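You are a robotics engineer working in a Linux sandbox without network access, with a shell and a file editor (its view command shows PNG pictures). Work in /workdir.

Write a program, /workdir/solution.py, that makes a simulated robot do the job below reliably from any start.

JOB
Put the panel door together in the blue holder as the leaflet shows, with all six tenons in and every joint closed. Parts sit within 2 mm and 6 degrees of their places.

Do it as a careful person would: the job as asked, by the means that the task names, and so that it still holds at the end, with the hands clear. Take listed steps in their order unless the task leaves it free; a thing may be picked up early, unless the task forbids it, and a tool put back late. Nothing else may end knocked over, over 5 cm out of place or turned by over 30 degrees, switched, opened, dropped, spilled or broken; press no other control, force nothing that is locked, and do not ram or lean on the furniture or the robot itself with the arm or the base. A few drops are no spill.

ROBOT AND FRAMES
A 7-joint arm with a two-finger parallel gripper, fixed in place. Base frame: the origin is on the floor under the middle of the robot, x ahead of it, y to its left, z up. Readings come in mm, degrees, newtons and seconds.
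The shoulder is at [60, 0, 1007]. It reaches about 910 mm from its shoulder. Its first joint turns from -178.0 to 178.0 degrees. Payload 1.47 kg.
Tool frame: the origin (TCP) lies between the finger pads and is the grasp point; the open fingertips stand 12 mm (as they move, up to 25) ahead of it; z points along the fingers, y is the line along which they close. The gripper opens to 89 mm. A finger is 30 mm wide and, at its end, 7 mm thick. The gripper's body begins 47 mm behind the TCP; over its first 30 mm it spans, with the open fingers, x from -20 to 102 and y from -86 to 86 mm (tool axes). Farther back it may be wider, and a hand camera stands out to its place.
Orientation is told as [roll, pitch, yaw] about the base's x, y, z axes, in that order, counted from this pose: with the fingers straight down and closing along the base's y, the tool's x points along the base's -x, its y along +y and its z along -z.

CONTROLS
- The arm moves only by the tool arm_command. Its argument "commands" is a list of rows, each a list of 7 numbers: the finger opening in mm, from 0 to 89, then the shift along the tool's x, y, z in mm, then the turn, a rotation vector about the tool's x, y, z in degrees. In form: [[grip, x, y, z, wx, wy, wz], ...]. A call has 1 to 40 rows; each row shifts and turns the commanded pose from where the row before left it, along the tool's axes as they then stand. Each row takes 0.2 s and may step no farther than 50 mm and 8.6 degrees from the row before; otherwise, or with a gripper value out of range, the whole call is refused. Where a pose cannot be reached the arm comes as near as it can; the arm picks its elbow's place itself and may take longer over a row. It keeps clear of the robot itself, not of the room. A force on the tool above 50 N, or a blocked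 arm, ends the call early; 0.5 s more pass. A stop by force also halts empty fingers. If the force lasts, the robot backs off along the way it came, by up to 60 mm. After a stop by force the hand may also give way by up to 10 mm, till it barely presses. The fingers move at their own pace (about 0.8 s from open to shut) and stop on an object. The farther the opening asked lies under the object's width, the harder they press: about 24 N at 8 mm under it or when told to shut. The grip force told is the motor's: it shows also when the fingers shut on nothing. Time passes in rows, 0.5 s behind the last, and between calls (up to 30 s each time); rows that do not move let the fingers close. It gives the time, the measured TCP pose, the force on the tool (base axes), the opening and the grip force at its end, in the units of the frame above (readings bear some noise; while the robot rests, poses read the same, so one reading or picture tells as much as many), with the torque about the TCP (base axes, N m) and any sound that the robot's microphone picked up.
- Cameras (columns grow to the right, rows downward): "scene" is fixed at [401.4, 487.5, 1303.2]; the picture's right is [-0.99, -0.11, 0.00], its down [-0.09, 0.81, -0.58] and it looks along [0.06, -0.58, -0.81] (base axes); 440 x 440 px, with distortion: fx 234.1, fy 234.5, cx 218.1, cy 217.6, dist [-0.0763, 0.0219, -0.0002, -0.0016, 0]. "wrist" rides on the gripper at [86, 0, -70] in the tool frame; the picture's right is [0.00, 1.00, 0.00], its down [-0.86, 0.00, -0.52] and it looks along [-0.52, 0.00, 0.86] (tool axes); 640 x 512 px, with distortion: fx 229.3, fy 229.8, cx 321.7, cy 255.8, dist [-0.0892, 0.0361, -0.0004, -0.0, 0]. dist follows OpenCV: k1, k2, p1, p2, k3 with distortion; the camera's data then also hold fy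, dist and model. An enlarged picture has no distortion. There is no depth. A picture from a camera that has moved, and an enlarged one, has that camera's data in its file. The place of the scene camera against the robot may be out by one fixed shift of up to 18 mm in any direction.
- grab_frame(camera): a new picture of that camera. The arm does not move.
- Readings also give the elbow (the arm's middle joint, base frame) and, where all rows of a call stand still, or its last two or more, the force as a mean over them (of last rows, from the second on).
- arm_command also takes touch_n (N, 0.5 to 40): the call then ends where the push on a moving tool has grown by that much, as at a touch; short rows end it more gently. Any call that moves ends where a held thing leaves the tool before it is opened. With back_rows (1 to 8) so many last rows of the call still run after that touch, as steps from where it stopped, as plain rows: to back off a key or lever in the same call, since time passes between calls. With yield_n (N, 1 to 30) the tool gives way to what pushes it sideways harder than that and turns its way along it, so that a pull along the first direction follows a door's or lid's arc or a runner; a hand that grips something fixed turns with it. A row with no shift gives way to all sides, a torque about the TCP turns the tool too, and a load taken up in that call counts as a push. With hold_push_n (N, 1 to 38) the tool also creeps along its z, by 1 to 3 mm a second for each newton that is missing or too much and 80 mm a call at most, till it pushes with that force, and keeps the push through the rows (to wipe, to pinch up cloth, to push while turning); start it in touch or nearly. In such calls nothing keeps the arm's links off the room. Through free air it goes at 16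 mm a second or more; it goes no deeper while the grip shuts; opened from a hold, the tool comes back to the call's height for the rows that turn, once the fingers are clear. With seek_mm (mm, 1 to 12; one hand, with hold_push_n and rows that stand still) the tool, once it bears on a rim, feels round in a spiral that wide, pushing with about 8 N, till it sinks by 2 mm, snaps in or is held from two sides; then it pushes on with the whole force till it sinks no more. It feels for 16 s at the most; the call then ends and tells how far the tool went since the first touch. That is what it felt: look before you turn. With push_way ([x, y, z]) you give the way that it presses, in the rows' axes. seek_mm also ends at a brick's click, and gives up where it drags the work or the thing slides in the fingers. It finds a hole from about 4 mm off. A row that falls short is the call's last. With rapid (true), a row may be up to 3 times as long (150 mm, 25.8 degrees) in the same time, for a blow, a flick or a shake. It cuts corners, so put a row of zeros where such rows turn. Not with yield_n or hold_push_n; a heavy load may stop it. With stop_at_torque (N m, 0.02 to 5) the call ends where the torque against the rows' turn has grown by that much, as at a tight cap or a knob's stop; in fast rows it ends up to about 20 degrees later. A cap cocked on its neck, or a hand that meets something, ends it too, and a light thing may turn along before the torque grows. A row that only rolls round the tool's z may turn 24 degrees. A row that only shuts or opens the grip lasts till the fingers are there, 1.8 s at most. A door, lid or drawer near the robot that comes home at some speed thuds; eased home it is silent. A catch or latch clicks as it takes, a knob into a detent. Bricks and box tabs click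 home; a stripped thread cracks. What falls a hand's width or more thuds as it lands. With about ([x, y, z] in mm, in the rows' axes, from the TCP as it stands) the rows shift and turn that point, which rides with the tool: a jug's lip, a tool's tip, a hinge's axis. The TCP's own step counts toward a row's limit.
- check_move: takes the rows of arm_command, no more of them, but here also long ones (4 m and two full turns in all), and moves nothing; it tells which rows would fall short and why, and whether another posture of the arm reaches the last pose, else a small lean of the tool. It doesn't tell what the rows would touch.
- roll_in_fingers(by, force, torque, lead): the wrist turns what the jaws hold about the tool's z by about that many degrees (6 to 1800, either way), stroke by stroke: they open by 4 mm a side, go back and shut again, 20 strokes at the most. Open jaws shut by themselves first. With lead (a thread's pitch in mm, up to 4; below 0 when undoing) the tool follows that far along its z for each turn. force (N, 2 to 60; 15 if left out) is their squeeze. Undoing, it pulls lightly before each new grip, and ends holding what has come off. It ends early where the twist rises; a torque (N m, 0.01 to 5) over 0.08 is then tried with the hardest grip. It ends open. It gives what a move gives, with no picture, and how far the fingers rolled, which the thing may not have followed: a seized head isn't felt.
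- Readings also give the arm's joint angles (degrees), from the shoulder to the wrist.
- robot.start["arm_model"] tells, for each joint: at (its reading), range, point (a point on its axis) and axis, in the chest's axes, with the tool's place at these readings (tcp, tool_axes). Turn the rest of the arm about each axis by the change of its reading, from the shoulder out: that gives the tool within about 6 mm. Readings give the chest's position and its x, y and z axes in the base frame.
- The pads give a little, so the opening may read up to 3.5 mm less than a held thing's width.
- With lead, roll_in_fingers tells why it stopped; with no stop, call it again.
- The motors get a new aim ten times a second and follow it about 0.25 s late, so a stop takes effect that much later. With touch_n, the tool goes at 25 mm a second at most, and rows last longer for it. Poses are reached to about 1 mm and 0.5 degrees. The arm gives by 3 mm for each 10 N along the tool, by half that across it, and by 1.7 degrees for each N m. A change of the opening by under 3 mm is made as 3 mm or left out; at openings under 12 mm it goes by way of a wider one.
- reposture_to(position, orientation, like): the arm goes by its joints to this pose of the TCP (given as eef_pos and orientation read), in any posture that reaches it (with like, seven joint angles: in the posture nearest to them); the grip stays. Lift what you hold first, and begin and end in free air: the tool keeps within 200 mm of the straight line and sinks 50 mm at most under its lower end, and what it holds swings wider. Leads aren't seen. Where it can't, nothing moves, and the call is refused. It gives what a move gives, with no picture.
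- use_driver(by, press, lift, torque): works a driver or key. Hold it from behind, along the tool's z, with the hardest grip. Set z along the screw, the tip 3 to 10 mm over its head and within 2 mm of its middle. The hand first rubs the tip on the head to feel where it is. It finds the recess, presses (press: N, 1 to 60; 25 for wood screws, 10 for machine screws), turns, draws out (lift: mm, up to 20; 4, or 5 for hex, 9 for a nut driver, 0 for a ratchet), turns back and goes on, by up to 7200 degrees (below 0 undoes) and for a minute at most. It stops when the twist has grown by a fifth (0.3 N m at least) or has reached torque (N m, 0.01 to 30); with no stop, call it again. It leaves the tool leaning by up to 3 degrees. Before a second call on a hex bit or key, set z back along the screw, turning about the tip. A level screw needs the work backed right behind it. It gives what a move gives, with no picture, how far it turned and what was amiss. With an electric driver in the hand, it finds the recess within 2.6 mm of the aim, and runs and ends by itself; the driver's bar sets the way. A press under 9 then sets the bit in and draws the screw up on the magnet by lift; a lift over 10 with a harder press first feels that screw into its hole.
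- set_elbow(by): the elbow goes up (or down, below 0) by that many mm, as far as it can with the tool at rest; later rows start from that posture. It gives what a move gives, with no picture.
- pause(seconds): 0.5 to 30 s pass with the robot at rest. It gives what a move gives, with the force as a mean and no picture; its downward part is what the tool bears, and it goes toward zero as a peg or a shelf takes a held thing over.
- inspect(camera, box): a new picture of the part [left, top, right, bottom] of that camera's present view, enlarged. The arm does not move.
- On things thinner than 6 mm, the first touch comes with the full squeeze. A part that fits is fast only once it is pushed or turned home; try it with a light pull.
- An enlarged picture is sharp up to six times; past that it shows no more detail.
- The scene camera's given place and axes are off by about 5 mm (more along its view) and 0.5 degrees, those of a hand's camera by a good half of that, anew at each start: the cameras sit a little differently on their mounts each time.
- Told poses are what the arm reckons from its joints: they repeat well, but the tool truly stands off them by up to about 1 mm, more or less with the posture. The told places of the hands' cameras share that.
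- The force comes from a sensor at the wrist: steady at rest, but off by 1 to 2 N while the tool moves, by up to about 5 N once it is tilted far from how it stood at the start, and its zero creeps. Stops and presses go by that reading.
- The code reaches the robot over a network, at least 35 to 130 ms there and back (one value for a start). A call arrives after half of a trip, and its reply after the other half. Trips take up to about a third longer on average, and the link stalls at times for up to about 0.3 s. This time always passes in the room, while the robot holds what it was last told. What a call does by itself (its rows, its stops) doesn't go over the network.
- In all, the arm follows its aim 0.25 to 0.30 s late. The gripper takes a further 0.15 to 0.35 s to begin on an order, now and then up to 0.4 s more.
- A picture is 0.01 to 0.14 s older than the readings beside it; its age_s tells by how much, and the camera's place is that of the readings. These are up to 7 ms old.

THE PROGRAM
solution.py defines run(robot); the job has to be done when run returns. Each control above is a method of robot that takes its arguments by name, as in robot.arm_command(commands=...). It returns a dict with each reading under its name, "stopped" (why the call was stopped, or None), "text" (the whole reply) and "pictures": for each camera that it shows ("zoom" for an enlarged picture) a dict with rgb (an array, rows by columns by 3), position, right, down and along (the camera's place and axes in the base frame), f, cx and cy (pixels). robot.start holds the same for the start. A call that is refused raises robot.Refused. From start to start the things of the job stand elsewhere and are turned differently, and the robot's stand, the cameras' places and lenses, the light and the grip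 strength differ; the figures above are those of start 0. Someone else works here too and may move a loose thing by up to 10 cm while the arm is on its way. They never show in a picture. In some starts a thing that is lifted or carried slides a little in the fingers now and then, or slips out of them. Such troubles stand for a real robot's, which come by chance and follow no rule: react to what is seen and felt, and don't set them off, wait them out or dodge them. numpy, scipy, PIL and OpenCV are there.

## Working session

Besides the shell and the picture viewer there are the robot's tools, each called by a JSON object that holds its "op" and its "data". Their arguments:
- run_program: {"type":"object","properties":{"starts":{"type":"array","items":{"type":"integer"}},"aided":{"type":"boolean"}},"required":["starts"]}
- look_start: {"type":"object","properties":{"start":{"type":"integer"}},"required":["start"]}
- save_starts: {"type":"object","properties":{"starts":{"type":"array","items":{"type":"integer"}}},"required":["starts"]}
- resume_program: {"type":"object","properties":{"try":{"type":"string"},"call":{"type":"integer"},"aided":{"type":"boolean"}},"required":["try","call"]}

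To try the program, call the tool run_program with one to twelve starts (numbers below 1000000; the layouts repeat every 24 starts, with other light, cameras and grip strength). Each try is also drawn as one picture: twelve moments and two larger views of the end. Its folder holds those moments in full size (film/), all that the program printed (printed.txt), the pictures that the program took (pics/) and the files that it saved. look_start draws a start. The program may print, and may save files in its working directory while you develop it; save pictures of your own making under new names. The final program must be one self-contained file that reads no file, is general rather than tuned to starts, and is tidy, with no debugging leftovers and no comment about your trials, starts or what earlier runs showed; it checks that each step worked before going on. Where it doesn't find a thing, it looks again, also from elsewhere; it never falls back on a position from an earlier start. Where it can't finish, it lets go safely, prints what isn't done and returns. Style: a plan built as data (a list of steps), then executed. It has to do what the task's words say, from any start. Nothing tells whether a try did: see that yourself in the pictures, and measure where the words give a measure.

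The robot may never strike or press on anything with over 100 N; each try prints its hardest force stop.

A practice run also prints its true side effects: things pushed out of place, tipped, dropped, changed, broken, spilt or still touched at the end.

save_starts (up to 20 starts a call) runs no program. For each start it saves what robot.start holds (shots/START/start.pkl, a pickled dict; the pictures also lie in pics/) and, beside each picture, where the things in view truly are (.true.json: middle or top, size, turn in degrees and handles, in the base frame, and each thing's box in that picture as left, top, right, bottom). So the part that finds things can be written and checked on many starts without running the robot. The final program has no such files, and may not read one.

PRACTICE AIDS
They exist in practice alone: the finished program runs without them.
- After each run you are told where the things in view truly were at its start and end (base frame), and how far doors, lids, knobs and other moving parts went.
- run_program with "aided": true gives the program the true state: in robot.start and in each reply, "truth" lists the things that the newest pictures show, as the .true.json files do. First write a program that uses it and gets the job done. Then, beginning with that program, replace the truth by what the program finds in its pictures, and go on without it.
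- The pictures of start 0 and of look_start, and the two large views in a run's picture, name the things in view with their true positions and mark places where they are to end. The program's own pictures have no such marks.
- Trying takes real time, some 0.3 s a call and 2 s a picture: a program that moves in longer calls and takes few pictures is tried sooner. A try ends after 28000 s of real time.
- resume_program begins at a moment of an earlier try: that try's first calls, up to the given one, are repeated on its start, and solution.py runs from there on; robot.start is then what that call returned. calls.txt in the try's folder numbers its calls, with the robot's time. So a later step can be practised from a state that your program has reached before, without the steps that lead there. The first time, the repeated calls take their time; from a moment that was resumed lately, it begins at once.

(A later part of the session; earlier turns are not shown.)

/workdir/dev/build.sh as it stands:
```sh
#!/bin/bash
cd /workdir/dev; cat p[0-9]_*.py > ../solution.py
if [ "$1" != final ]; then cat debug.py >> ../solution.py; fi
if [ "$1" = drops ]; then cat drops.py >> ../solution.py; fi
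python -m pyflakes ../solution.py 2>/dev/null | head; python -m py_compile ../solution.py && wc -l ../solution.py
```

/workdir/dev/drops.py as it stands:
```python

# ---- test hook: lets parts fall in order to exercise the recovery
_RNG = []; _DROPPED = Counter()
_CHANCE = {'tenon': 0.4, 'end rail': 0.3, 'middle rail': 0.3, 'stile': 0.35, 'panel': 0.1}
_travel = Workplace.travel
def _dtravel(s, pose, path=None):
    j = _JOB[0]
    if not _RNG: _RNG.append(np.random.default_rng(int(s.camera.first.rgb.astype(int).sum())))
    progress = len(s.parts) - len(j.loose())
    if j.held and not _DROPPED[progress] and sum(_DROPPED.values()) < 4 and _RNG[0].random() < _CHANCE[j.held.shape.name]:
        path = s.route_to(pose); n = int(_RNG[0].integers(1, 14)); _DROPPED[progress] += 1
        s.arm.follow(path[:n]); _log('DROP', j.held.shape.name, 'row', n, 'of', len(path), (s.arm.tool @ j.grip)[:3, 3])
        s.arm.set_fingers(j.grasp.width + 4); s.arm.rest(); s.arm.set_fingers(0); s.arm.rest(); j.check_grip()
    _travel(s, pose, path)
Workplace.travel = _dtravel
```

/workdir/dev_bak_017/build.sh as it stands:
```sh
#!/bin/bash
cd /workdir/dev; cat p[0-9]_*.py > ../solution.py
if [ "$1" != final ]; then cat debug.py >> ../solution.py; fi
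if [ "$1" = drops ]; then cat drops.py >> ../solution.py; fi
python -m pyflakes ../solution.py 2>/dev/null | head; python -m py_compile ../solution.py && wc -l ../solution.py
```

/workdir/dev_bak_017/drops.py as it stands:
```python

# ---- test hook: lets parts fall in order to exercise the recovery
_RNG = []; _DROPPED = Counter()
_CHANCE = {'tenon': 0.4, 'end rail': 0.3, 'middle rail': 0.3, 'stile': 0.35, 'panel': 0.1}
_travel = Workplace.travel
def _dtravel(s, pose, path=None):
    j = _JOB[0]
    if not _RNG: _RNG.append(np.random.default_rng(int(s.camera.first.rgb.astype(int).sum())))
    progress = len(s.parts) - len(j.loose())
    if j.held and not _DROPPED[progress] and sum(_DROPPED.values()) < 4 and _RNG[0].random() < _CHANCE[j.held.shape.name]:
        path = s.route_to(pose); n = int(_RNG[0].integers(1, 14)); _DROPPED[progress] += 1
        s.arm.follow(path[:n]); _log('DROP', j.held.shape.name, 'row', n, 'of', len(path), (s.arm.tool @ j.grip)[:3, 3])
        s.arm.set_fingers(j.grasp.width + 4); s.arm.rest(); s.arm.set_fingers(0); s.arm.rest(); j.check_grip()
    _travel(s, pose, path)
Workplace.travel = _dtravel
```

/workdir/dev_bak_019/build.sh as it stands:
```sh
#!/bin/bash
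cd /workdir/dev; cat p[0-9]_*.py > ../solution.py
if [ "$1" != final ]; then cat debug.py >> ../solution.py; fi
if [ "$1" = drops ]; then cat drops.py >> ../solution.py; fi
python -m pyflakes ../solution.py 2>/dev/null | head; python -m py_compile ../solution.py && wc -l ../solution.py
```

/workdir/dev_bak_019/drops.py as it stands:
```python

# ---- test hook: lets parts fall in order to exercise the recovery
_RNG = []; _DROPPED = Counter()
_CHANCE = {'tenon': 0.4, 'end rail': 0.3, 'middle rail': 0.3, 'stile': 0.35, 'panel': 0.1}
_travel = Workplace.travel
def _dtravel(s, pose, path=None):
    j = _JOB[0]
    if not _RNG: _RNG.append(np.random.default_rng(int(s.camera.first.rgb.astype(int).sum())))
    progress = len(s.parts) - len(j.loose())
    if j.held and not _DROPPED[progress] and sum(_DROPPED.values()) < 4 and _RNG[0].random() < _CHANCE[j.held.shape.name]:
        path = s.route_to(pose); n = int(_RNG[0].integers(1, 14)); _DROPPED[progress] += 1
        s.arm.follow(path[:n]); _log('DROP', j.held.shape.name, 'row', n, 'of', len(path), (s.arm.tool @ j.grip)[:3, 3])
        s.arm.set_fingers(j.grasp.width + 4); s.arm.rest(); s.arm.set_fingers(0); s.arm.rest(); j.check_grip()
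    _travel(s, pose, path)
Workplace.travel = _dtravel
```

```bash
cd /workdir/dev; cat p7_look.py; cat debug.py
```

```text
# ---------------------------------------------------------------- looking

KIT = {STILE: 2, MIDDLE_RAIL: 1, END_RAIL: 2, PANEL: 2, TENON: 6}
RAILS = (END_RAIL, MIDDLE_RAIL)
# Places over the table for wide views: x and y in the holder's frame, and the tool's outward lean.
STATIONS = [(300, -170, 15), (140, -100, 22), (-40, -110, 28), (-230, -70, 35), (-400, -130, 30), (-260, -250, 15)]
MORE_STATIONS = [(-330, 20, 20), (-130, 60, 10), (90, 60, 10), (330, 30, 20), (170, -270, 0), (-60, -270, 0)]
STATION_HEIGHT = 300.0
# The empty hand passes over the tallest loose part, since that may have been moved.
TRAVEL_HEIGHT = 160.0


class Camera:
    """The wrist camera, with what has been learnt about its mount and its colours."""

    def __init__(self, arm):
        self.arm, self.mount, self.board_tint = arm, np.eye(4), (-0.05, -0.1)
        self.first = self.view(arm.robot.start["pictures"]["wrist"])

    def view(self, picture):
        return View(picture, self.arm.tool, self.arm.gap + 1, self)

    def wide(self):
        return self.view(self.arm.robot.grab_frame(camera="wrist")["pictures"]["wrist"])

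    def zoom(self, points):
        """An enlarged view of as many of the points as the camera has before it."""
        size = np.array(self.first.rgb.shape[1::-1])
        pixels = np.clip(self.first.project(carry(self.first.tool @ inverse(self.arm.tool), points)), 0, size)
        half = size / 2 * np.clip(((np.ptp(pixels, axis=0) + 16) / size).max(), 1 / 6, 1)
        middle = np.clip((pixels.min(0) + pixels.max(0)) / 2, half, size - half)
        box = np.r_[middle - half, middle + half].round().astype(int).tolist()
        return self.view(self.arm.robot.inspect(camera="wrist", box=box)["pictures"]["zoom"])

    def calibrate(self, holder, views):
        """Finds the mount from the fixtures and the open fingers; returns the holder's pose, or None."""
        fit = fit_edges(FIXTURES, holder, views, (3, 3, 5, 0.2, 0.1, 0.4, 3, 3, 5, 0.3, 0.3, 0.3))
        self.mount = fit.mount @ self.mount
        fingers = self.zoom(carry(self.arm.tool, FINGERS.edges.reshape(-1, 3)))
        fingers.hand = Boxes()
        for spread in (2.5, 0.5):
            pads = fit_edges(FINGERS, fingers.tool, [fingers], [spread] * 3 + [0.01] * 3)
            held = 0.01 if pads.support > 0.85 else spread
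            if pads.support > 0.85:
                self.mount = inverse(pads.pose) @ fingers.tool @ self.mount
            fit = fit_edges(FIXTURES, levelled(fit.pose), views,
                            [spread] * 3 + [0.1, 0.05, 0.3] + [held] * 3 + [0.3] * 3)
            self.mount = fit.mount @ self.mount
        if fit.support < 0.6:
            self.mount = np.eye(4)
            return None
        bare = carry(fit.pose, [(x, y, BOARD_TOP) for x in range(-200, 200, 10) for y in (-60, 60, 85)])
        self.board_tint = np.median(np.concatenate(
            [tints(sample(view.smoothed, view.project(bare)))[view.sees(bare, Boxes())] for view in views]), axis=0)
        return levelled(fit.pose)


def levelled(pose, limit=1.5):
    """The pose with one axis set truly upright, if it nearly is."""
    axis = pose[:3, np.argmax(np.abs(pose[2, :3]))]
    axis = axis * np.sign(axis[2])
    tilt = angle_between(axis, Z)
    turn = spin(unit(np.cross(axis, Z)) * tilt * (tilt < limit))
    return frame((turn @ pose)[:3, :3], pose[:3, 3])


def leeway(shape, length, lengthwise=1):
    """The spread of a pose that moves the shape's corners by about that length, or more along its long sides."""
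    return np.r_[length * np.where(shape.half > 50, lengthwise, 1),
                 np.degrees(0.7 * length / np.sqrt((shape.half ** 2).sum() - shape.half ** 2))]


def around(point, size):
    return point + CORNERS * size


@dataclass(eq=False)
class Part:
    shape: Shape
    pose: np.ndarray
    seat: object = None


class Workplace:
    """What is known about the things on the table, and the ways to learn it."""

    def __init__(self, arm):
        self.arm, self.camera, self.planner = arm, Camera(arm), Planner(arm.kinematics)
        self.holder = self.leaflet = None
        self.parts = []
        self.load = Boxes()

    def things(self, *without):
        things = [(shape, self.holder) for shape in (HOLDER, RACKS, BOARD)]
        if self.leaflet is not None:
            things.append((LEAFLET, self.leaflet))
        return things + [(part.shape, part.pose) for part in self.parts if part not in without]

    def screens(self, *without):
        return sum((shape.solid.at(pose) for shape, pose in self.things(*without)), Boxes())

    def obstacles(self, *without):
        solids = [(shape.hull if shape in KIT else shape.solid).at(pose) for shape, pose in self.things(*without)]
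        return sum(solids, FURNITURE.at(self.holder))

    def route_to(self, pose):
        carried = hand_boxes(self.arm.gap) + self.load
        if self.arm.opening > self.arm.gap + 3 or not len(self.load.poses):
            carried = carried + finger_boxes(self.arm.opening)
        far = np.linalg.norm((pose - self.arm.aim)[:2, 3]) > 100 and not len(self.load.poses)
        return self.planner.route(self.arm.aim, pose, carried, self.obstacles(),
                                  self.holder[2, 3] + TRAVEL_HEIGHT * far)

    def travel(self, pose, path=None):
        path = path or self.route_to(pose)
        if path is None:
            raise Setback("there is no free way for the hand")
        if not self.arm.follow(path + [pose]):
            raise Setback(f"the arm was stopped on its way ({self.arm.stopped})")
        self.arm.resync()
        self.arm.keep_elbow_up()

    def outlook(self, place, lean):
        """The tool over a place, leaning away from the robot, with its camera on the far side."""
        bearing = self.arm.kinematics.bearing(place)
        return self.planner.within_reach(tool_pose(place, bearing + 180, carry(spin(Z * bearing), -Y * lean)[:2]))

    def stations(self, places=STATIONS):
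        poses = [self.outlook(carry(self.holder, (x, y, STATION_HEIGHT)), lean) for x, y, lean in places]
        return [pose for pose in poses if self.planner.room(pose, hand_boxes(WIDE_OPEN), self.obstacles()) > 12]

    def wide_views(self, places=STATIONS):
        self.arm.opening = WIDE_OPEN
        stations, views = self.stations(places), []
        if stations and distance(self.arm.aim, stations[-1])[0] < distance(self.arm.aim, stations[0])[0]:
            stations.reverse()
        for station in stations:
            self.travel(station)
            views.append(self.camera.wide())
        return views

    def overview(self):
        """The wide views of the whole table, also if the arm has to be got out of a corner first."""
        try:
            return self.wide_views()
        except Setback:
            self.rise()
            return self.wide_views()

    def close_views(self, points):
        """Enlarged views of the points, from the two nearest stations that have them in sight."""
        def remoteness(station):
            local = carry(self.camera.first.tool @ inverse(station), points)
            eye = carry(station, CAMERA_PLACE)
            hidden = ~self.camera.first.sees(local, Boxes()) | self.screens().hide(points, eye)
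            return np.linalg.norm(points.mean(0) - eye) + 500 * hidden.mean()

        views = []
        for station in sorted(self.stations(STATIONS + MORE_STATIONS), key=remoteness)[:2]:
            self.travel(station)
            views.append(self.camera.zoom(points))
        return views

    def look_at(self, point, tool, size, height=110):
        """An enlarged view round a point, with the tool turned as given and as near as is safe."""
        for extra in range(0, 240, 20):
            pose = self.planner.within_reach(shift(point - carry(tool, (0.4 * extra, 0, height + extra))) @ tool)
            if self.planner.room(pose, hand_boxes(self.arm.opening), self.obstacles()) > 15:
                self.travel(pose)
                return self.camera.zoom(around(point, size))
        raise Setback("there is no room for a close look")

    def rise(self, radius=415, bearing=8):
        """Lifts the empty hand, then takes it by the joints to a place high over the table."""
        place = self.arm.kinematics.shoulder + carry(spin(Z * bearing), (radius, 0, 85))
        self.arm.move(self.planner.within_reach(raised(self.arm.aim, max(0, place[2] - self.arm.aim[2, 3]))))
        self.arm.set_fingers(WIDE_OPEN)
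        self.arm.reposture(self.outlook(place, 15))

    def find_fixtures(self):
        """Finds the holder and calibrates the camera on it; returns the wide views taken for that."""
        for radius, bearing in itertools.product((415, 330, 520), (8, 35, -20, 65, -50)):
            self.rise(radius, bearing)
            self.holder = find_holder(self.camera.wide())
            if self.holder is not None:
                views = self.wide_views()
                self.holder = self.camera.calibrate(self.holder, views)
                if self.holder is not None:
                    return views
        raise Setback("the holder was not found")

    def missing(self, *shapes):
        return sum(KIT[shape] for shape in shapes) - sum(part.shape in shapes for part in self.parts)

    def is_gone(self, part, views):
        """Whether the views show the part's place without its colour and without its edges."""
        fill = Evidence(views, part.shape, self.things(part)).fill(part.shape, part.pose)
        if fill is None or part.shape is TENON:
            return (fill or 0) < -0.4
        return fill < 0.1 and (not part.seat or fit_edges(
            part.shape, part.pose, views, leeway(part.shape, 1), self.screens(part)).support < 0.5)

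    def forget_moved(self, views):
        """Forgets the parts that the views show to be gone; tells whether there were any."""
        gone = [part for part in self.parts if self.is_gone(part, views)]
        self.parts = [part for part in self.parts if part not in gone]
        return bool(gone)

    def check_places(self):
        """Raises a setback if a part in sight has left its place."""
        wide = [self.camera.wide()]
        for part in self.parts:
            corners = part.shape.hull.at(part.pose).corners()
            if self.is_gone(part, wide) and self.is_gone(part, [self.camera.zoom(corners)]):
                self.parts.remove(part)
                raise Setback(f"the {part.shape.name} has been moved")

    def take_stock(self, likely):
        """Brings the list of parts up to date. Places where a shape is likely to be are looked at first."""
        views = self.find_fixtures() if self.holder is None else self.overview()
        self.leaflet = next((pose for pose in (find_leaflet(views, self.holder), self.leaflet)
                             if pose is not None), None)
        self.forget_moved(views)
        for shape, poses in [(TENON, TENON_SOCKETS), (PANEL, PANEL_SLOTS), *likely]:
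            self.look_for(shape, [self.holder @ pose for pose in poses])
        self.search_table(views, only_sure=True)
        if self.missing(*KIT):
            self.search_table(views + self.wide_views(MORE_STATIONS), only_sure=False)

    def look_for(self, shape, poses):
        """Adds the parts that close views show at these poses."""
        poses = [pose for pose in poses if not any(
            part.shape.hull.at(part.pose).contain(pose[None, :3, 3] + Z * 2)[0] for part in self.parts)]
        if poses and self.missing(shape):
            views = self.close_views(carry(shift(Z * 3), shape.hull.at(*poses).corners()))
            for pose in poses:
                fit = fit_edges(shape, pose, views, leeway(shape, 1.2, 4), self.screens())
                if fit.sure and fit.support > 0.68 and fit.points > 40 and self.missing(shape):
                    self.parts.append(Part(shape, levelled(fit.pose)))

    def search_table(self, views, only_sure):
        """Adds the missing parts that the wide views show anywhere on the table."""
        found = []
        for shapes in ((STILE,), RAILS, (PANEL,), (TENON,)):
            while self.missing(*shapes) and (part := self.find(shapes[0], views, only_sure)):
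                found.append(part)
                self.parts.append(part)
        for part in found:
            if part.shape is STILE:
                self.tell_mortises(part)
        second_grooves = {part: self.tell_grooves(part) for part in found if part.shape is END_RAIL}
        if second_grooves and self.missing(MIDDLE_RAIL):
            likeliest = max(second_grooves, key=second_grooves.get)
            if second_grooves[likeliest] > 0.6 or self.missing(END_RAIL) < 0:
                likeliest.shape = MIDDLE_RAIL

    def find(self, shape, views, only_sure):
        """A part of that shape that is not known yet, or None. Pale ones are confirmed from near by."""
        step = max(3.0, 0.7 * shape.half.min())
        top = TABLE_TOP + step + min(130, 2 * shape.half.max() + 25)
        points = carry(self.holder, np.mgrid[-460:520:step, -280:330:step, TABLE_TOP + 2:top:step].reshape(3, -1).T)
        evidence, doubtful = Evidence(views, shape, self.things()), []
        for blob in evidence.blobs(points, step, 8 * shape.half.prod())[:8]:
            fit, best_views = self.search(shape, evidence, blob), views
            if fit and fit.support > 0.5 and shape.colour == "pale":
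                middle, size = fit.pose[:3, 3], shape.half.max() + 10
                best_views = self.close_views(around(middle, size))
                close = Evidence(best_views, shape, self.things())
                seeds = close.hull(points[np.linalg.norm(points - middle, axis=1) < size])
                fit = self.search(shape, close, seeds, fit.pose)
            if fit and fit.support > 0.6:
                part = Part(shape, fit.pose)
                fit = self.refit(part, best_views, shape.plain)
                if fit.sure:
                    return part
                doubtful.append((fit.merit, part))
        return None if only_sure or not doubtful else max(doubtful, key=lambda pair: pair[0])[1]

    def search(self, shape, evidence, seeds, *guesses):
        """The best fit of the shape to its colour about these points or at the guessed poses, or None."""
        fits = [fit_edges(shape.plain, pose, evidence.views, leeway(shape, 2, 3), evidence.solid)
                for pose in [*guesses, *evidence.search(shape, seeds, self.holder[2, 3] + TABLE_TOP)]]
        fits = [fit for fit in fits if (evidence.fill(shape, fit.pose) or 0) > (0.1 if shape is TENON else 0.45)]
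        return max(fits, key=lambda fit: fit.support * evidence.cover(shape, fit.pose[None])[0][0], default=None)

    def slot_votes(self, part, slots, turn):
        """Takes one close view of a part's slotted face after another.

        After each it yields, for the part's pose and for that pose turned, how many points
        of the slots have been in sight, and what share of them showed.
        """
        def slant(station):
            return -abs(unit(carry(station, CAMERA_PLACE) - part.pose[:3, 3]) @ part.pose[:3, 2])

        shape, screens, votes = part.shape, self.screens(part), np.zeros((2, 2))
        for station in sorted(self.stations(), key=slant):
            self.travel(station)
            views = [self.camera.zoom(carry(part.pose, CORNERS * np.minimum(shape.half, 65)))]
            pose = fit_edges(shape.plain, part.pose, views, leeway(shape, 1.5), screens).pose
            votes += [edge_votes(shape, slots, side, views, screens) for side in (pose, pose @ turn)]
            yield votes[:, 0], votes[:, 1] / np.maximum(votes[:, 0], 1)

    def tell_mortises(self, stile):
        """Turns a stile's pose so that its mortises are where the views show them."""
        lead, turn = 0, spin(X * 180)
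        for seen, shares in self.slot_votes(stile, STILE_SLOTS, turn):
            lead = (seen * (shares - 0.5)) @ (1, -1)
            if abs(lead) > 20 + 0.15 * seen.sum():
                break
        if lead < 0:
            stile.pose = stile.pose @ turn

    def tell_grooves(self, rail):
        """Turns a rail's pose so that it has a groove where an end rail has; returns how clearly a second shows."""
        shares, turn = np.zeros(2), spin(Z * 180)
        for count, (seen, shares) in enumerate(self.slot_votes(rail, RAIL_GROOVE, turn)):
            if count and seen.min() >= 10 and np.abs(shares - 0.45).min() > 0.2 and shares.max() > 0.45:
                break
        if shares[1] > shares[0]:
            rail.pose = rail.pose @ turn
        return shares.min()

    def refit(self, part, views, shape):
        """Fits a loose part anew. One that rests on a known top is level, and its height is known."""
        def bottom(pose):
            return shape.hull.at(pose).corners()[:, 2].min() - self.holder[2, 3]

        screens = self.screens(part)
        spread = leeway(shape, 1.2, 4)
        free = fit_edges(shape, part.pose, views, spread, screens)
        part.pose, pose = free.pose, levelled(free.pose, 4)
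        upright = np.abs(pose[2, :3]) > 0.9999
        x, y, _ = carry(inverse(self.holder), pose[:3, 3])
        floor = min((level for level in LEVELS if level <= BOARD_TOP or FIXTURES.solid.contain([(x, y, level - 1)])[0]),
                    key=lambda level: abs(level - bottom(pose)))
        if upright.any() and abs(floor - bottom(pose)) < 4.4:
            spread = np.r_[np.where(upright, 0.25, 0.8), np.where(upright, spread[3:], 0.05)]
            if shape is PANEL:
                spread[3] = 1.5
            resting = fit_edges(shape, raised(pose, floor - bottom(pose)), views, spread, screens)
            if resting.support > free.support - 0.1:
                part.pose = raised(resting.pose, max(0, floor - bottom(resting.pose)))
        return free

    def examine(self, part, tool, contact):
        """Measures a part closely, ending with the hand before it. Tool and contact are in the part's frame."""
        shape, tool = part.shape, part.pose @ tool
        long = shape is STILE and abs(part.pose[2, 0]) < 0.5
        spots = carry(part.pose, [X * 150, X * -150] if long else [contact])
        size = min(shape.half.max() + 6, 45)
        views = [self.look_at(spot, tool, size, 90) for spot in self.nearest_first(spots)]
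        self.check_places()
        self.travel(backed(tool))
        views.append(self.camera.zoom(around(carry(part.pose, contact), size)))
        whole = self.refit(part, views, shape)
        fits = [fit_edges(shape, part.pose, [view], leeway(shape, 0.4), self.screens(part)) for view in views]
        if whole.weakest < 0.3 or fits[-1].points < 20 or any(fit.support < 0.65 for fit in fits if fit.points >= 20):
            self.parts.remove(part)
            raise Setback(f"the {shape.name} is not where it was")

    def measure_mouth(self, mouth, tool, height):
        """Looks at one place where a part is to enter; returns how it stands off the drawing, or None."""
        hosts = [part for part in self.parts
                 if part.seat and part.shape.hull.grown(10).at(part.pose).contain([mouth])[0]]
        host = assembly([(part.shape, part.seat.pose) for part in hosts] or [(HOLDER, np.eye(4))])
        view = self.look_at(mouth, tool, (28, 28, 10), height)
        fit = fit_edges(host, self.holder, [view], (1.4, 1.2, 0.25, 0.15, 0.2, 0.5),
                        self.screens(*hosts).grown(-0.3), frame(self.holder[:3, :3], mouth))
        if fit.support > 0.55 and fit.weakest > 0.3:
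            return fit.pose @ inverse(self.holder)
        self.check_places()
        return None

    def measure_seat(self, seat, tool):
        """Looks at what is to take a part; returns how it stands off the drawing."""
        mouths = np.array(self.nearest_first(carry(self.holder, seat.mouths)))
        # Seen from as far as the held part's end will be, errors of the camera's mount cancel out.
        height = np.linalg.norm(raised(tool, seat.depth + 14)[:3, 3] - mouths.mean(0))
        offsets = [offset for mouth in mouths if (offset := self.measure_mouth(mouth, tool, height)) is not None]
        if len(offsets) < 2:
            return next(iter(offsets), np.eye(4))
        seen = np.array([carry(offset, mouth) for offset, mouth in zip(offsets, mouths)])
        yaw = heading(seen[1] - seen[0]) - heading(mouths[1] - mouths[0])
        return shift(seen.mean(0)) @ spin(Z * yaw) @ shift(-mouths.mean(0))

    def nearest_first(self, points):
        return sorted(points, key=lambda point: np.linalg.norm(point - self.arm.aim[:3, 3]))




# ======== development harness (not part of the final program)
import pickle, time, sys, traceback
np.set_printoptions(precision=2, suppress=True, linewidth=200)
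_LOG = []; _FITS = []; _N = [0, 0.0]; _TRUTH = {}; _PIC = {}
def _log(*a):
    line = '%03d %5.0f ' % tuple(_N) + ' '.join(str(x) for x in a)
    with open('log.txt', 'a') as f: f.write(line + '\n')
_SEEN = []; _JOB = []
def _watch(out):
    held = _JOB and _JOB[0].held
    for t in out['truth']:
        c = np.array(t['centre'], float)
        if not any(w in t['name'] for w in ('rail', 'stile', 'tenon', 'panel', 'leaflet', 'holder', 'board')): continue
        if held and held.shape.name in t['name'] and np.linalg.norm(c - (_JOB[0].arm.tool @ _JOB[0].grip)[:3, 3]) < 4: continue
        if not any(n == t['name'] and np.linalg.norm(c - p) < 2.5 for n, p in _SEEN):
            _SEEN.append((t['name'], c))
            if _N[0] > 20: _log('TRUTH', t['name'], c, {k: v for k, v in t.items() if 'turn' in k or 'tilt' in k or 'yaw' in k})
_ji = Joiner.__init__
def _jinit(s, r): _ji(s, r); _JOB.append(s)
Joiner.__init__ = _jinit
class _Robot:
    def __init__(s, r):
        s._r = r; s.start = r.start; s.Refused = r.Refused
        if r.start.get('truth'): _watch(r.start)
    def __getattr__(s, name):
        def call(**k):
            _N[0] += 1
            try: out = getattr(s._r, name)(**k)
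            except s.Refused as e:
                _log('REFUSED', name, e); raise
            _N[1] = out.get('clock', _N[1])
            for p in (out.get('pictures') or {}).values(): p['call'] = _N[0]
            if out.get('truth'): _watch(out)
            if name in ('set_elbow',): _log(name, k, out['joint angles'])
            if out.get('stopped'): _log('  stop:', out['stopped'][:150].replace('the force on the tool changed by as much as was asked; the commanded pose now lies on the row\'s line, as far along as the tool got', 'touch'), np.array(out['force']), 'gap', out['finger_gap'])
            for w in ('thud', 'click', 'sound', 'crack'):
                if w in out['text'] and name != 'inspect': _log('  SOUND', [l for l in out['text'].split('\n') if w in l][:1]); break
            return out
        return call
_vi = View.__init__
def _vinit(s, picture, tool, opening, camera):
    _vi(s, picture, tool, opening, camera); s.meta = {k: v for k, v in picture.items() if k != 'rgb'}; s.opening = opening
View.__init__ = _vinit
_fe = fit_edges
def fit_edges(shape, pose, views, spread, screens=Boxes(), axes=None):
    f = _fe(shape, pose, views, spread, screens, axes); who = sys._getframe(1).f_code.co_name
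    if who == '<listcomp>': who = sys._getframe(2).f_code.co_name
    if who == 'fits': who = 'measure_grip'
    a = pose if axes is None else axes
    d = difference(a, f.pose @ inverse(pose) @ a)
    if who == '<genexpr>': who = sys._getframe(2).f_code.co_name
    if who not in ('find_holder', 'find_leaflet', 'search', 'calibrate'):
        _log('  fit', who, shape.name, [v.meta.get('call') for v in views][-3:], d, 'sup %.2f/%.2f n %d' % (f.support, f.weakest, f.points))
    _FITS.append(dict(who=who, name=shape.name, edges=shape.edges, solid=(shape.solid.poses, shape.solid.halves), pose=pose, spread=spread, axes=axes,
                      screens=(screens.poses, screens.halves), views=[(v.meta, v.tool, v.opening) for v in views], mount=views[0].camera.mount,
                      tint=views[0].camera.board_tint, result=f.pose, support=f.support, n=_N[0]))
    return f
def _wrap(cls, name, after):
    g = getattr(cls, name)
    def h(s, *a, **k):
        r = g(s, *a, **k); after(s, r, *a, **k); return r
    setattr(cls, name, h)
def _before(cls, name, fn):
    g = getattr(cls, name)
    def h(s, *a, **k):
        fn(s, *a, **k); return g(s, *a, **k)
    setattr(cls, name, h)
def _pp(p): return '%s@%s yaw%.0f tilt%.1f' % (p.shape.name, p.pose[:3, 3].round(1), heading(p.pose[:3, 0]), angle_between(p.pose[:3, 2], Z))
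_before(Joiner, 'fit_part', lambda s, p, t, seat: _log('FIT', _pp(p), '->', seat.pose[:3, 3], 'w%d lean %.0f/%.0f cost %.1f' % (t.grasp.width, lean_of(p.pose @ t.grasp.tool), lean_of(t.tool), t.cost), t.grasp.contact))
_before(Joiner, 'park', lambda s, p, t: _log('PARK', _pp(p), '->', t.goal[:3, 3], 'w%d lean %.0f/%.0f cost %.1f' % (t.grasp.width, lean_of(p.pose @ t.grasp.tool), lean_of(t.tool), t.cost)))
_before(Joiner, 'drag', lambda s, p, t, w: _log('DRAG', _pp(p), w, 'lean %.0f' % lean_of(t)))
_before(Joiner, 'scoop_up', lambda s, p, c, g: _log('SCOOP', _pp(p), 'contact', c.grasp.contact, 'open %.1f lean %.0f' % (c.opening, lean_of(p.pose @ c.path[0])), '->', g[:3, 3]))
_before(Joiner, 'take', lambda s, p, *a: _log('  closed gap', s.arm.gap, 'F', s.arm.force))
_W = [0, 0]
def _w0(s, goal, seat): _W[:] = [s.arm.force, s.arm.torque, goal]
_before(Joiner, 'enters', _w0)
_wrap(Joiner, 'enters', lambda s, r, goal, seat: _log('  enters', r))
_wrap(Joiner, 'lower', lambda s, r, h, force: _log('  lower: above %.2f' % s.above(_W[2]), 'off', (s.arm.tool @ s.grip - _W[2])[:2, 3], 'dF', (s.arm.force - _W[0]).round(1), 'dT', (s.arm.torque - _W[1]) @ s.arm.tool[:3, :3]))
_wrap(Joiner, 'wiggle', lambda s, r, rad: _log('  wiggle', rad, 'above %.2f' % s.above(_W[2]), 'dF', (s.arm.force - _W[0]).round(1), 'dT', (s.arm.torque - _W[1]) @ s.arm.tool[:3, :3]))
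_before(Joiner, 'press_home', lambda s, p: _log('PRESS', _pp(p)))
_wrap(Joiner, 'release', lambda s, r, goal, sp: _log('  released', (r - goal)[:3, 3]))
_wrap(Joiner, 'pick', lambda s, r, p, g: _log('  picked gap', s.arm.gap, 'F', s.arm.force, 'q', s.arm.joints.round()))
_wrap(Arm, 'settle_at', lambda s, r, p, m: _log('  settled', (s.tool - p)[:3, 3], difference(p, s.tool)[3:]))
_wrap(Workplace, 'take_stock', lambda s, r, v: _log('STOCK', s.holder[:3, 3], s.leaflet is not None, [_pp(p) for p in s.parts if p.seat is None and (p.shape is not TENON or p.pose[2, 2] < 0.99)], len(s.parts)))
_ev = edge_votes
def edge_votes(*a):
    r = _ev(*a); _log('  votes', r); return r
_fi = Evidence.fill
def _fill(s, shape, pose):
    r = _fi(s, shape, pose)
    if r is not None and r < 0.3 and sys._getframe(1).f_code.co_name == 'is_gone': _log('  fill', shape.name, pose[:3, 3].round(), round(r, 2))
    return r
Evidence.fill = _fill
_si = Setback.__init__
def _sinit(s, *a): _log('SETBACK', *a); _si(s, *a)
Setback.__init__ = _sinit
_run = run
def run(robot):
    t0 = time.time()
    try: _run(_Robot(robot))
    except Exception:
        _log(traceback.format_exc()); print(traceback.format_exc()[-600:])
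    pickle.dump(_FITS, open('fits.pkl', 'wb')); _log('END real %.0f cpu %.0f' % (time.time() - t0, time.process_time()))
_STATES = []
def _dump(s, seats):
    W = s.place; seats_all = [q for st in PLAN for q in st.seats]
    _STATES.append(dict(n=_N[0], holder=W.holder, leaflet=W.leaflet, aim=s.arm.aim, mount=s.camera.mount, tint=s.camera.board_tint,
        parts=[(p.shape.name, p.pose, seats_all.index(p.seat) if p.seat else None) for p in W.parts]))
    pickle.dump(_STATES, open('states.pkl', 'wb'))
_before(Joiner, 'advance', _dump)
```

{"op": "run_program", "data": {"starts": [76,78,80], "aided": true}}

```text
start 76: the program ran to its end; ended at 657 s after 367 calls; force stops 0; side effects: none; picture: runs/020_start76/film.png
truly, at the start (base frame, mm): door stile middle [467.0, 220.0, 769.0], turned -96.0 degrees; door stile middle [385.0, 180.0, 769.0], turned -90.0 degrees; end rail middle [338.0, 372.0, 811.0], turned 19.0 degrees; middle rail middle [639.0, 432.0, 811.0], turned -15.0 degrees; end rail middle [530.0, 401.0, 811.0], turned 65.0 degrees; loose tenon middle [370.0, 515.0, 767.0], turned -90.0 degrees; loose tenon middle [370.0, 465.0, 767.0], turned -90.0 degrees; loose tenon middle [370.0, 415.0, 767.0], turned -90.0 degrees; loose tenon middle [425.0, 515.0, 767.0], turned -90.0 degrees; loose tenon middle [425.0, 465.0, 767.0], turned -90.0 degrees; loose tenon middle [425.0, 415.0, 767.0], turned -90.0 degrees; door panel middle [432.0, -120.0, 818.0], turned -90.0 degrees; door panel middle [532.0, -120.0, 818.0], turned -90.0 degrees; door parts board middle [495.0, 180.0, 755.0], turned -90.0 degrees; door holder middle [555.0, 180.0, 763.0], turned -90.0 degrees
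truly, at the end (base frame, mm): door stile middle [555.0, 180.0, 779.0], turned -90.0 degrees; door stile middle [556.0, 180.0, 944.0], turned -90.0 degrees; middle rail middle [555.0, 180.0, 861.0], turned 90.0 degrees; end rail middle [556.0, 330.0, 861.0], turned -90.0 degrees; door panel middle [556.0, 254.0, 861.0], turned 90.0 degrees; door parts board middle [495.0, 180.0, 755.0], turned -90.0 degrees; door holder middle [555.0, 180.0, 763.0], turned -90.0 degrees; door leaflet middle [796.0, 249.0, 873.0], turned -92.0 degrees
The door is put together.

start 78: the program ran to its end; ended at 839 s after 445 calls; force stops 0; side effects: none; picture: runs/020_start78/film.png
truly, at the start (base frame, mm): door stile middle [560.0, 30.0, 769.0], turned -90.0 degrees; door stile middle [485.0, 30.0, 769.0], turned -90.0 degrees; end rail middle [482.0, 457.0, 802.0], turned -116.0 degrees; middle rail middle [756.0, 380.0, 811.0], turned 98.0 degrees; end rail middle [832.0, 313.0, 750.0], turned 90.0 degrees; loose tenon middle [470.0, 365.0, 767.0], turned -90.0 degrees; loose tenon middle [470.0, 315.0, 767.0], turned -90.0 degrees; loose tenon middle [470.0, 265.0, 767.0], turned -90.0 degrees; loose tenon middle [525.0, 365.0, 767.0], turned -90.0 degrees; loose tenon middle [525.0, 315.0, 767.0], turned -90.0 degrees; loose tenon middle [525.0, 265.0, 767.0], turned -90.0 degrees; door panel middle [532.0, -270.0, 818.0], turned -90.0 degrees; door panel middle [632.0, -270.0, 818.0], turned -90.0 degrees
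truly, at the end (base frame, mm): door stile middle [656.0, 31.0, 779.0], turned -90.0 degrees; door stile middle [656.0, 30.0, 944.0], turned -90.0 degrees; end rail middle [656.0, 180.0, 861.0], turned -90.0 degrees; middle rail middle [656.0, 31.0, 861.0], turned 90.0 degrees; end rail middle [655.0, -119.0, 861.0], turned 91.0 degrees; door panel middle [656.0, -44.0, 861.0], turned -90.0 degrees; door panel middle [656.0, 106.0, 861.0], turned 90.0 degrees; door parts board middle [595.0, 30.0, 755.0], turned -90.0 degrees; door holder middle [655.0, 30.0, 763.0], turned -90.0 degrees
Setback: the arm was stopped on its way (stopped in row 9: the held thing left the tool; the commanded pose is now the measured one).
Setback: the tenon slipped out of the fingers.
The door is put together.

start 80: the program ran to its end; ended at 729 s after 391 calls; force stops 0; side effects: none; picture: runs/020_start80/film.png
truly, at the start (base frame, mm): door stile middle [610.0, 80.0, 769.0], turned -90.0 degrees; door stile middle [535.0, 80.0, 769.0], turned -90.0 degrees; end rail middle [787.0, 130.0, 811.0], turned -148.0 degrees; middle rail middle [752.0, 318.0, 811.0], turned 58.0 degrees; end rail middle [738.0, 437.0, 811.0], turned 13.0 degrees; loose tenon middle [520.0, 415.0, 767.0], turned -90.0 degrees; loose tenon middle [520.0, 365.0, 767.0], turned -90.0 degrees; loose tenon middle [520.0, 315.0, 767.0], turned -90.0 degrees; loose tenon middle [575.0, 415.0, 767.0], turned -90.0 degrees; loose tenon middle [575.0, 365.0, 767.0], turned -90.0 degrees; loose tenon middle [575.0, 315.0, 767.0], turned -90.0 degrees; door panel middle [582.0, -220.0, 818.0], turned -90.0 degrees; door panel middle [682.0, -220.0, 818.0], turned -90.0 degrees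; door parts board middle [645.0, 80.0, 755.0], turned -90.0 degrees; door holder middle [705.0, 80.0, 763.0], turned -90.0 degrees
truly, at the end (base frame, mm): door stile middle [706.0, 81.0, 779.0], turned -90.0 degrees; door stile middle [706.0, 81.0, 944.0], turned -90.0 degrees; end rail middle [706.0, 231.0, 861.0], turned -89.0 degrees; middle rail middle [706.0, 81.0, 861.0], turned 89.0 degrees; end rail middle [706.0, -70.0, 861.0], turned 90.0 degrees; door panel middle [706.0, 5.0, 861.0], turned 90.0 degrees; door panel middle [706.0, 156.0, 861.0], turned 90.0 degrees; door parts board middle [645.0, 80.0, 755.0], turned -90.0 degrees; door holder middle [705.0, 80.0, 763.0], turned -90.0 degrees
The door is put together.
```

```bash
cd /workdir/dev; cat /tmp/t8.txt | cut -c1-200 | tail -30; sed -i "s/^_CHANCE = .*/_CHANCE = {'tenon': 0, 'end rail': 0, 'middle rail': 0, 'stile': 0, 'panel': 0.7}/" drops.py; ./build.sh drops
```

```text
0 28s ten[ 0 10] w20 l0/0 t-31/-19 c4.1 | end[ 0 52] w40 l45/45 t46/-20 c5.2 | PARK end[ 0 48] w40 l15/15 t-2/0 c2.1 | mid[-2 48] w20 l30/30 t-59/83 c1.4 | pan[25 53] w6 l30/30 t-65/87 c1.9 | pan[-3 5
1 22s mid[ 0 38] w40 l30/30 t-20/-7 c2.5 | PARK end[ -6 -48] w20 l51/15 t-30/-71 c3.0 | end[-6 46] w20 l60/30 t119/-82 c3.6 | end[ 0 39] w40 l15/15 t33/-19 c1.7 | pan[25 53] w6 l30/30 t-65/87 c1.9 | p
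2 20s ten[ 1 11] w8 l0/0 t44/-87 c1.2 | ten[ 0 13] w8 l0/0 t53/-87 c1.6 | ten[-1 12] w8 l15/15 t54/75 c1.6 | ten[-1 12] w8 l15/15 t59/-70 c1.6
3 21s mid[ 3 48] w20 l45/45 t63/87 c2.8 | ten[ 0 13] w8 l0/0 t52/86 c1.6 | ten[-1 12] w8 l15/15 t53/-77 c1.6 | ten[-1 12] w8 l15/15 t57/71 c1.6
4 12s ten[ 1 12] w8 l15/15 t36/86 c1.6 | ten[ 0 13] w8 l0/0 t37/69 c1.6 | ten[-1 12] w8 l15/15 t41/56 c1.5
5 22s PARK mid[  0 -42] w40 l30/60 t-17/87 c8.0 | ten[ 0 13] w8 l0/0 t48/81 c1.6 | ten[-1 12] w8 l15/15 t48/-82 c1.6 | ten[-1 12] w8 l15/15 t52/66 c1.6
6 18s mid[ 0 38] w40 l30/30 t-20/-2 c2.5 | PARK end[  0 -36] w40 l45/45 t-23/-86 c7.0 | ten[ 0 13] w8 l0/0 t48/86 c1.6 | ten[-1 12] w8 l15/15 t56/-78 c1.6 | ten[-1 12] w8 l15/15 t60/72 c1.6
7 47s PARK end[  0 -50] w40 l45/45 t-38/-43 c7.0 | ten[ 0 13] w8 l0/0 t51/81 c1.6 | ten[-1 12] w8 l15/15 t52/-83 c1.6 | ten[ 0 13] w8 l0/0 t55/68 c1.6
8 17s end[-2 48] w20 l30/30 t-19/96 c1.4 | mid[-2 48] w20 l30/30 t33/83 c1.4 | pan[25 53] w6 l30/30 t-65/87 c1.9 | pan[-3 50] w6 l30/30 t-71/76 c1.5 | ten[ 1 12] w8 l15/15 t54/70 c2.3 | ten[ 0 13] w8 
9 19s end[-2 48] w20 l30/30 t52/-102 c1.5 | ten[ 0 13] w8 l0/0 t59/-87 c1.6 | ten[-1 12] w8 l15/15 t62/77 c1.6 | ten[-1 12] w8 l15/15 t64/-73 c1.6
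10 13s ten[-1 12] w8 l15/15 t40/-87 c1.6 | ten[ 0 13] w8 l0/0 t41/74 c1.6 | ten[-1 12] w8 l15/15 t44/60 c1.5
11 13s ten[-1 12] w8 l15/15 t48/-87 c1.6 | ten[ 0 13] w8 l0/0 t48/77 c1.6 | ten[ 0 13] w8 l0/0 t51/64 c1.6
12 22s ten[ 0 13] w8 l0/0 t48/86 c1.6 | ten[-1 12] w8 l15/15 t52/-77 c1.6 | ten[-1 12] w8 l15/15 t57/71 c1.6
13 15s ten[-1 12] w8 l15/15 t37/-87 c1.6 | ten[ 0 13] w8 l0/0 t41/74 c1.6 | ten[-1 12] w8 l15/15 t44/60 c1.5
14 20s ten[ 0 13] w8 l0/0 t55/86 c1.6 | ten[-1 12] w8 l15/15 t56/-78 c1.6 | ten[-1 12] w8 l15/15 t60/72 c1.6
15 14s ten[ 0 13] w8 l0/0 t48/-87 c1.6 | ten[-1 12] w8 l15/15 t54/75 c1.6 | ten[-1 12] w8 l15/15 t59/-70 c1.6
16 18s end[-2 48] w20 l30/30 t37/92 c1.4 | ten[-1 12] w8 l15/15 t36/-87 c1.6 | ten[ 0 13] w8 l0/0 t40/74 c1.6 | ten[-1 12] w8 l15/15 t44/60 c1.5
17 23s end[-2 38] w20 l30/30 t-53/-102 c1.5 | ten[ 0 13] w8 l0/0 t59/-87 c1.6 | ten[-1 12] w8 l15/15 t62/77 c1.6 | ten[-1 12] w8 l15/15 t64/-73 c1.6
18 19s end[-8 31] w20 l45/45 t-12/76 c3.1 | ten[ 0 13] w8 l0/0 t59/-87 c1.6 | ten[-1 12] w8 l15/15 t62/77 c1.6 | ten[-1 12] w8 l15/15 t64/-73 c1.6
19 22s ten[ 0 10] w20 l0/0 t-37/-22 c4.2 | mid[ 0 38] w40 l30/30 t-16/-8 c2.5 | end[-2 48] w20 l30/30 t-108/66 c1.5 | ten[ 0 13] w8 l0/0 t44/81 c1.6 | ten[-1 12] w8 l15/15 t48/-82 c1.6 | ten[-1 12] w8
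20 21s mid[-13  -1] w20 l45/45 t-28/84 c4.0 | ten[ 0 13] w8 l0/0 t52/86 c1.6 | ten[-1 12] w8 l15/15 t53/-77 c1.6 | ten[-1 12] w8 l15/15 t57/71 c1.6
21 20s mid[-2 48] w20 l30/30 t-61/75 c1.4 | ten[-1 12] w8 l15/15 t40/-87 c1.6 | ten[ 0 13] w8 l0/0 t41/74 c1.6 | ten[-1 12] w8 l15/15 t44/60 c1.5
22 18s ten[ 0 13] w8 l0/0 t41/80 c1.6 | ten[-1 12] w8 l15/15 t44/-81 c1.6 | ten[-1 12] w8 l15/15 t49/64 c1.5
23 14s mid[ 7 43] w20 l45/45 t48/73 c2.9 | ten[ 1 12] w8 l15/15 t41/87 c1.6 | ten[ 0 13] w8 l0/0 t41/71 c1.6 | ten[ 0 13] w8 l0/0 t44/58 c1.6
2124 ../solution.py
```

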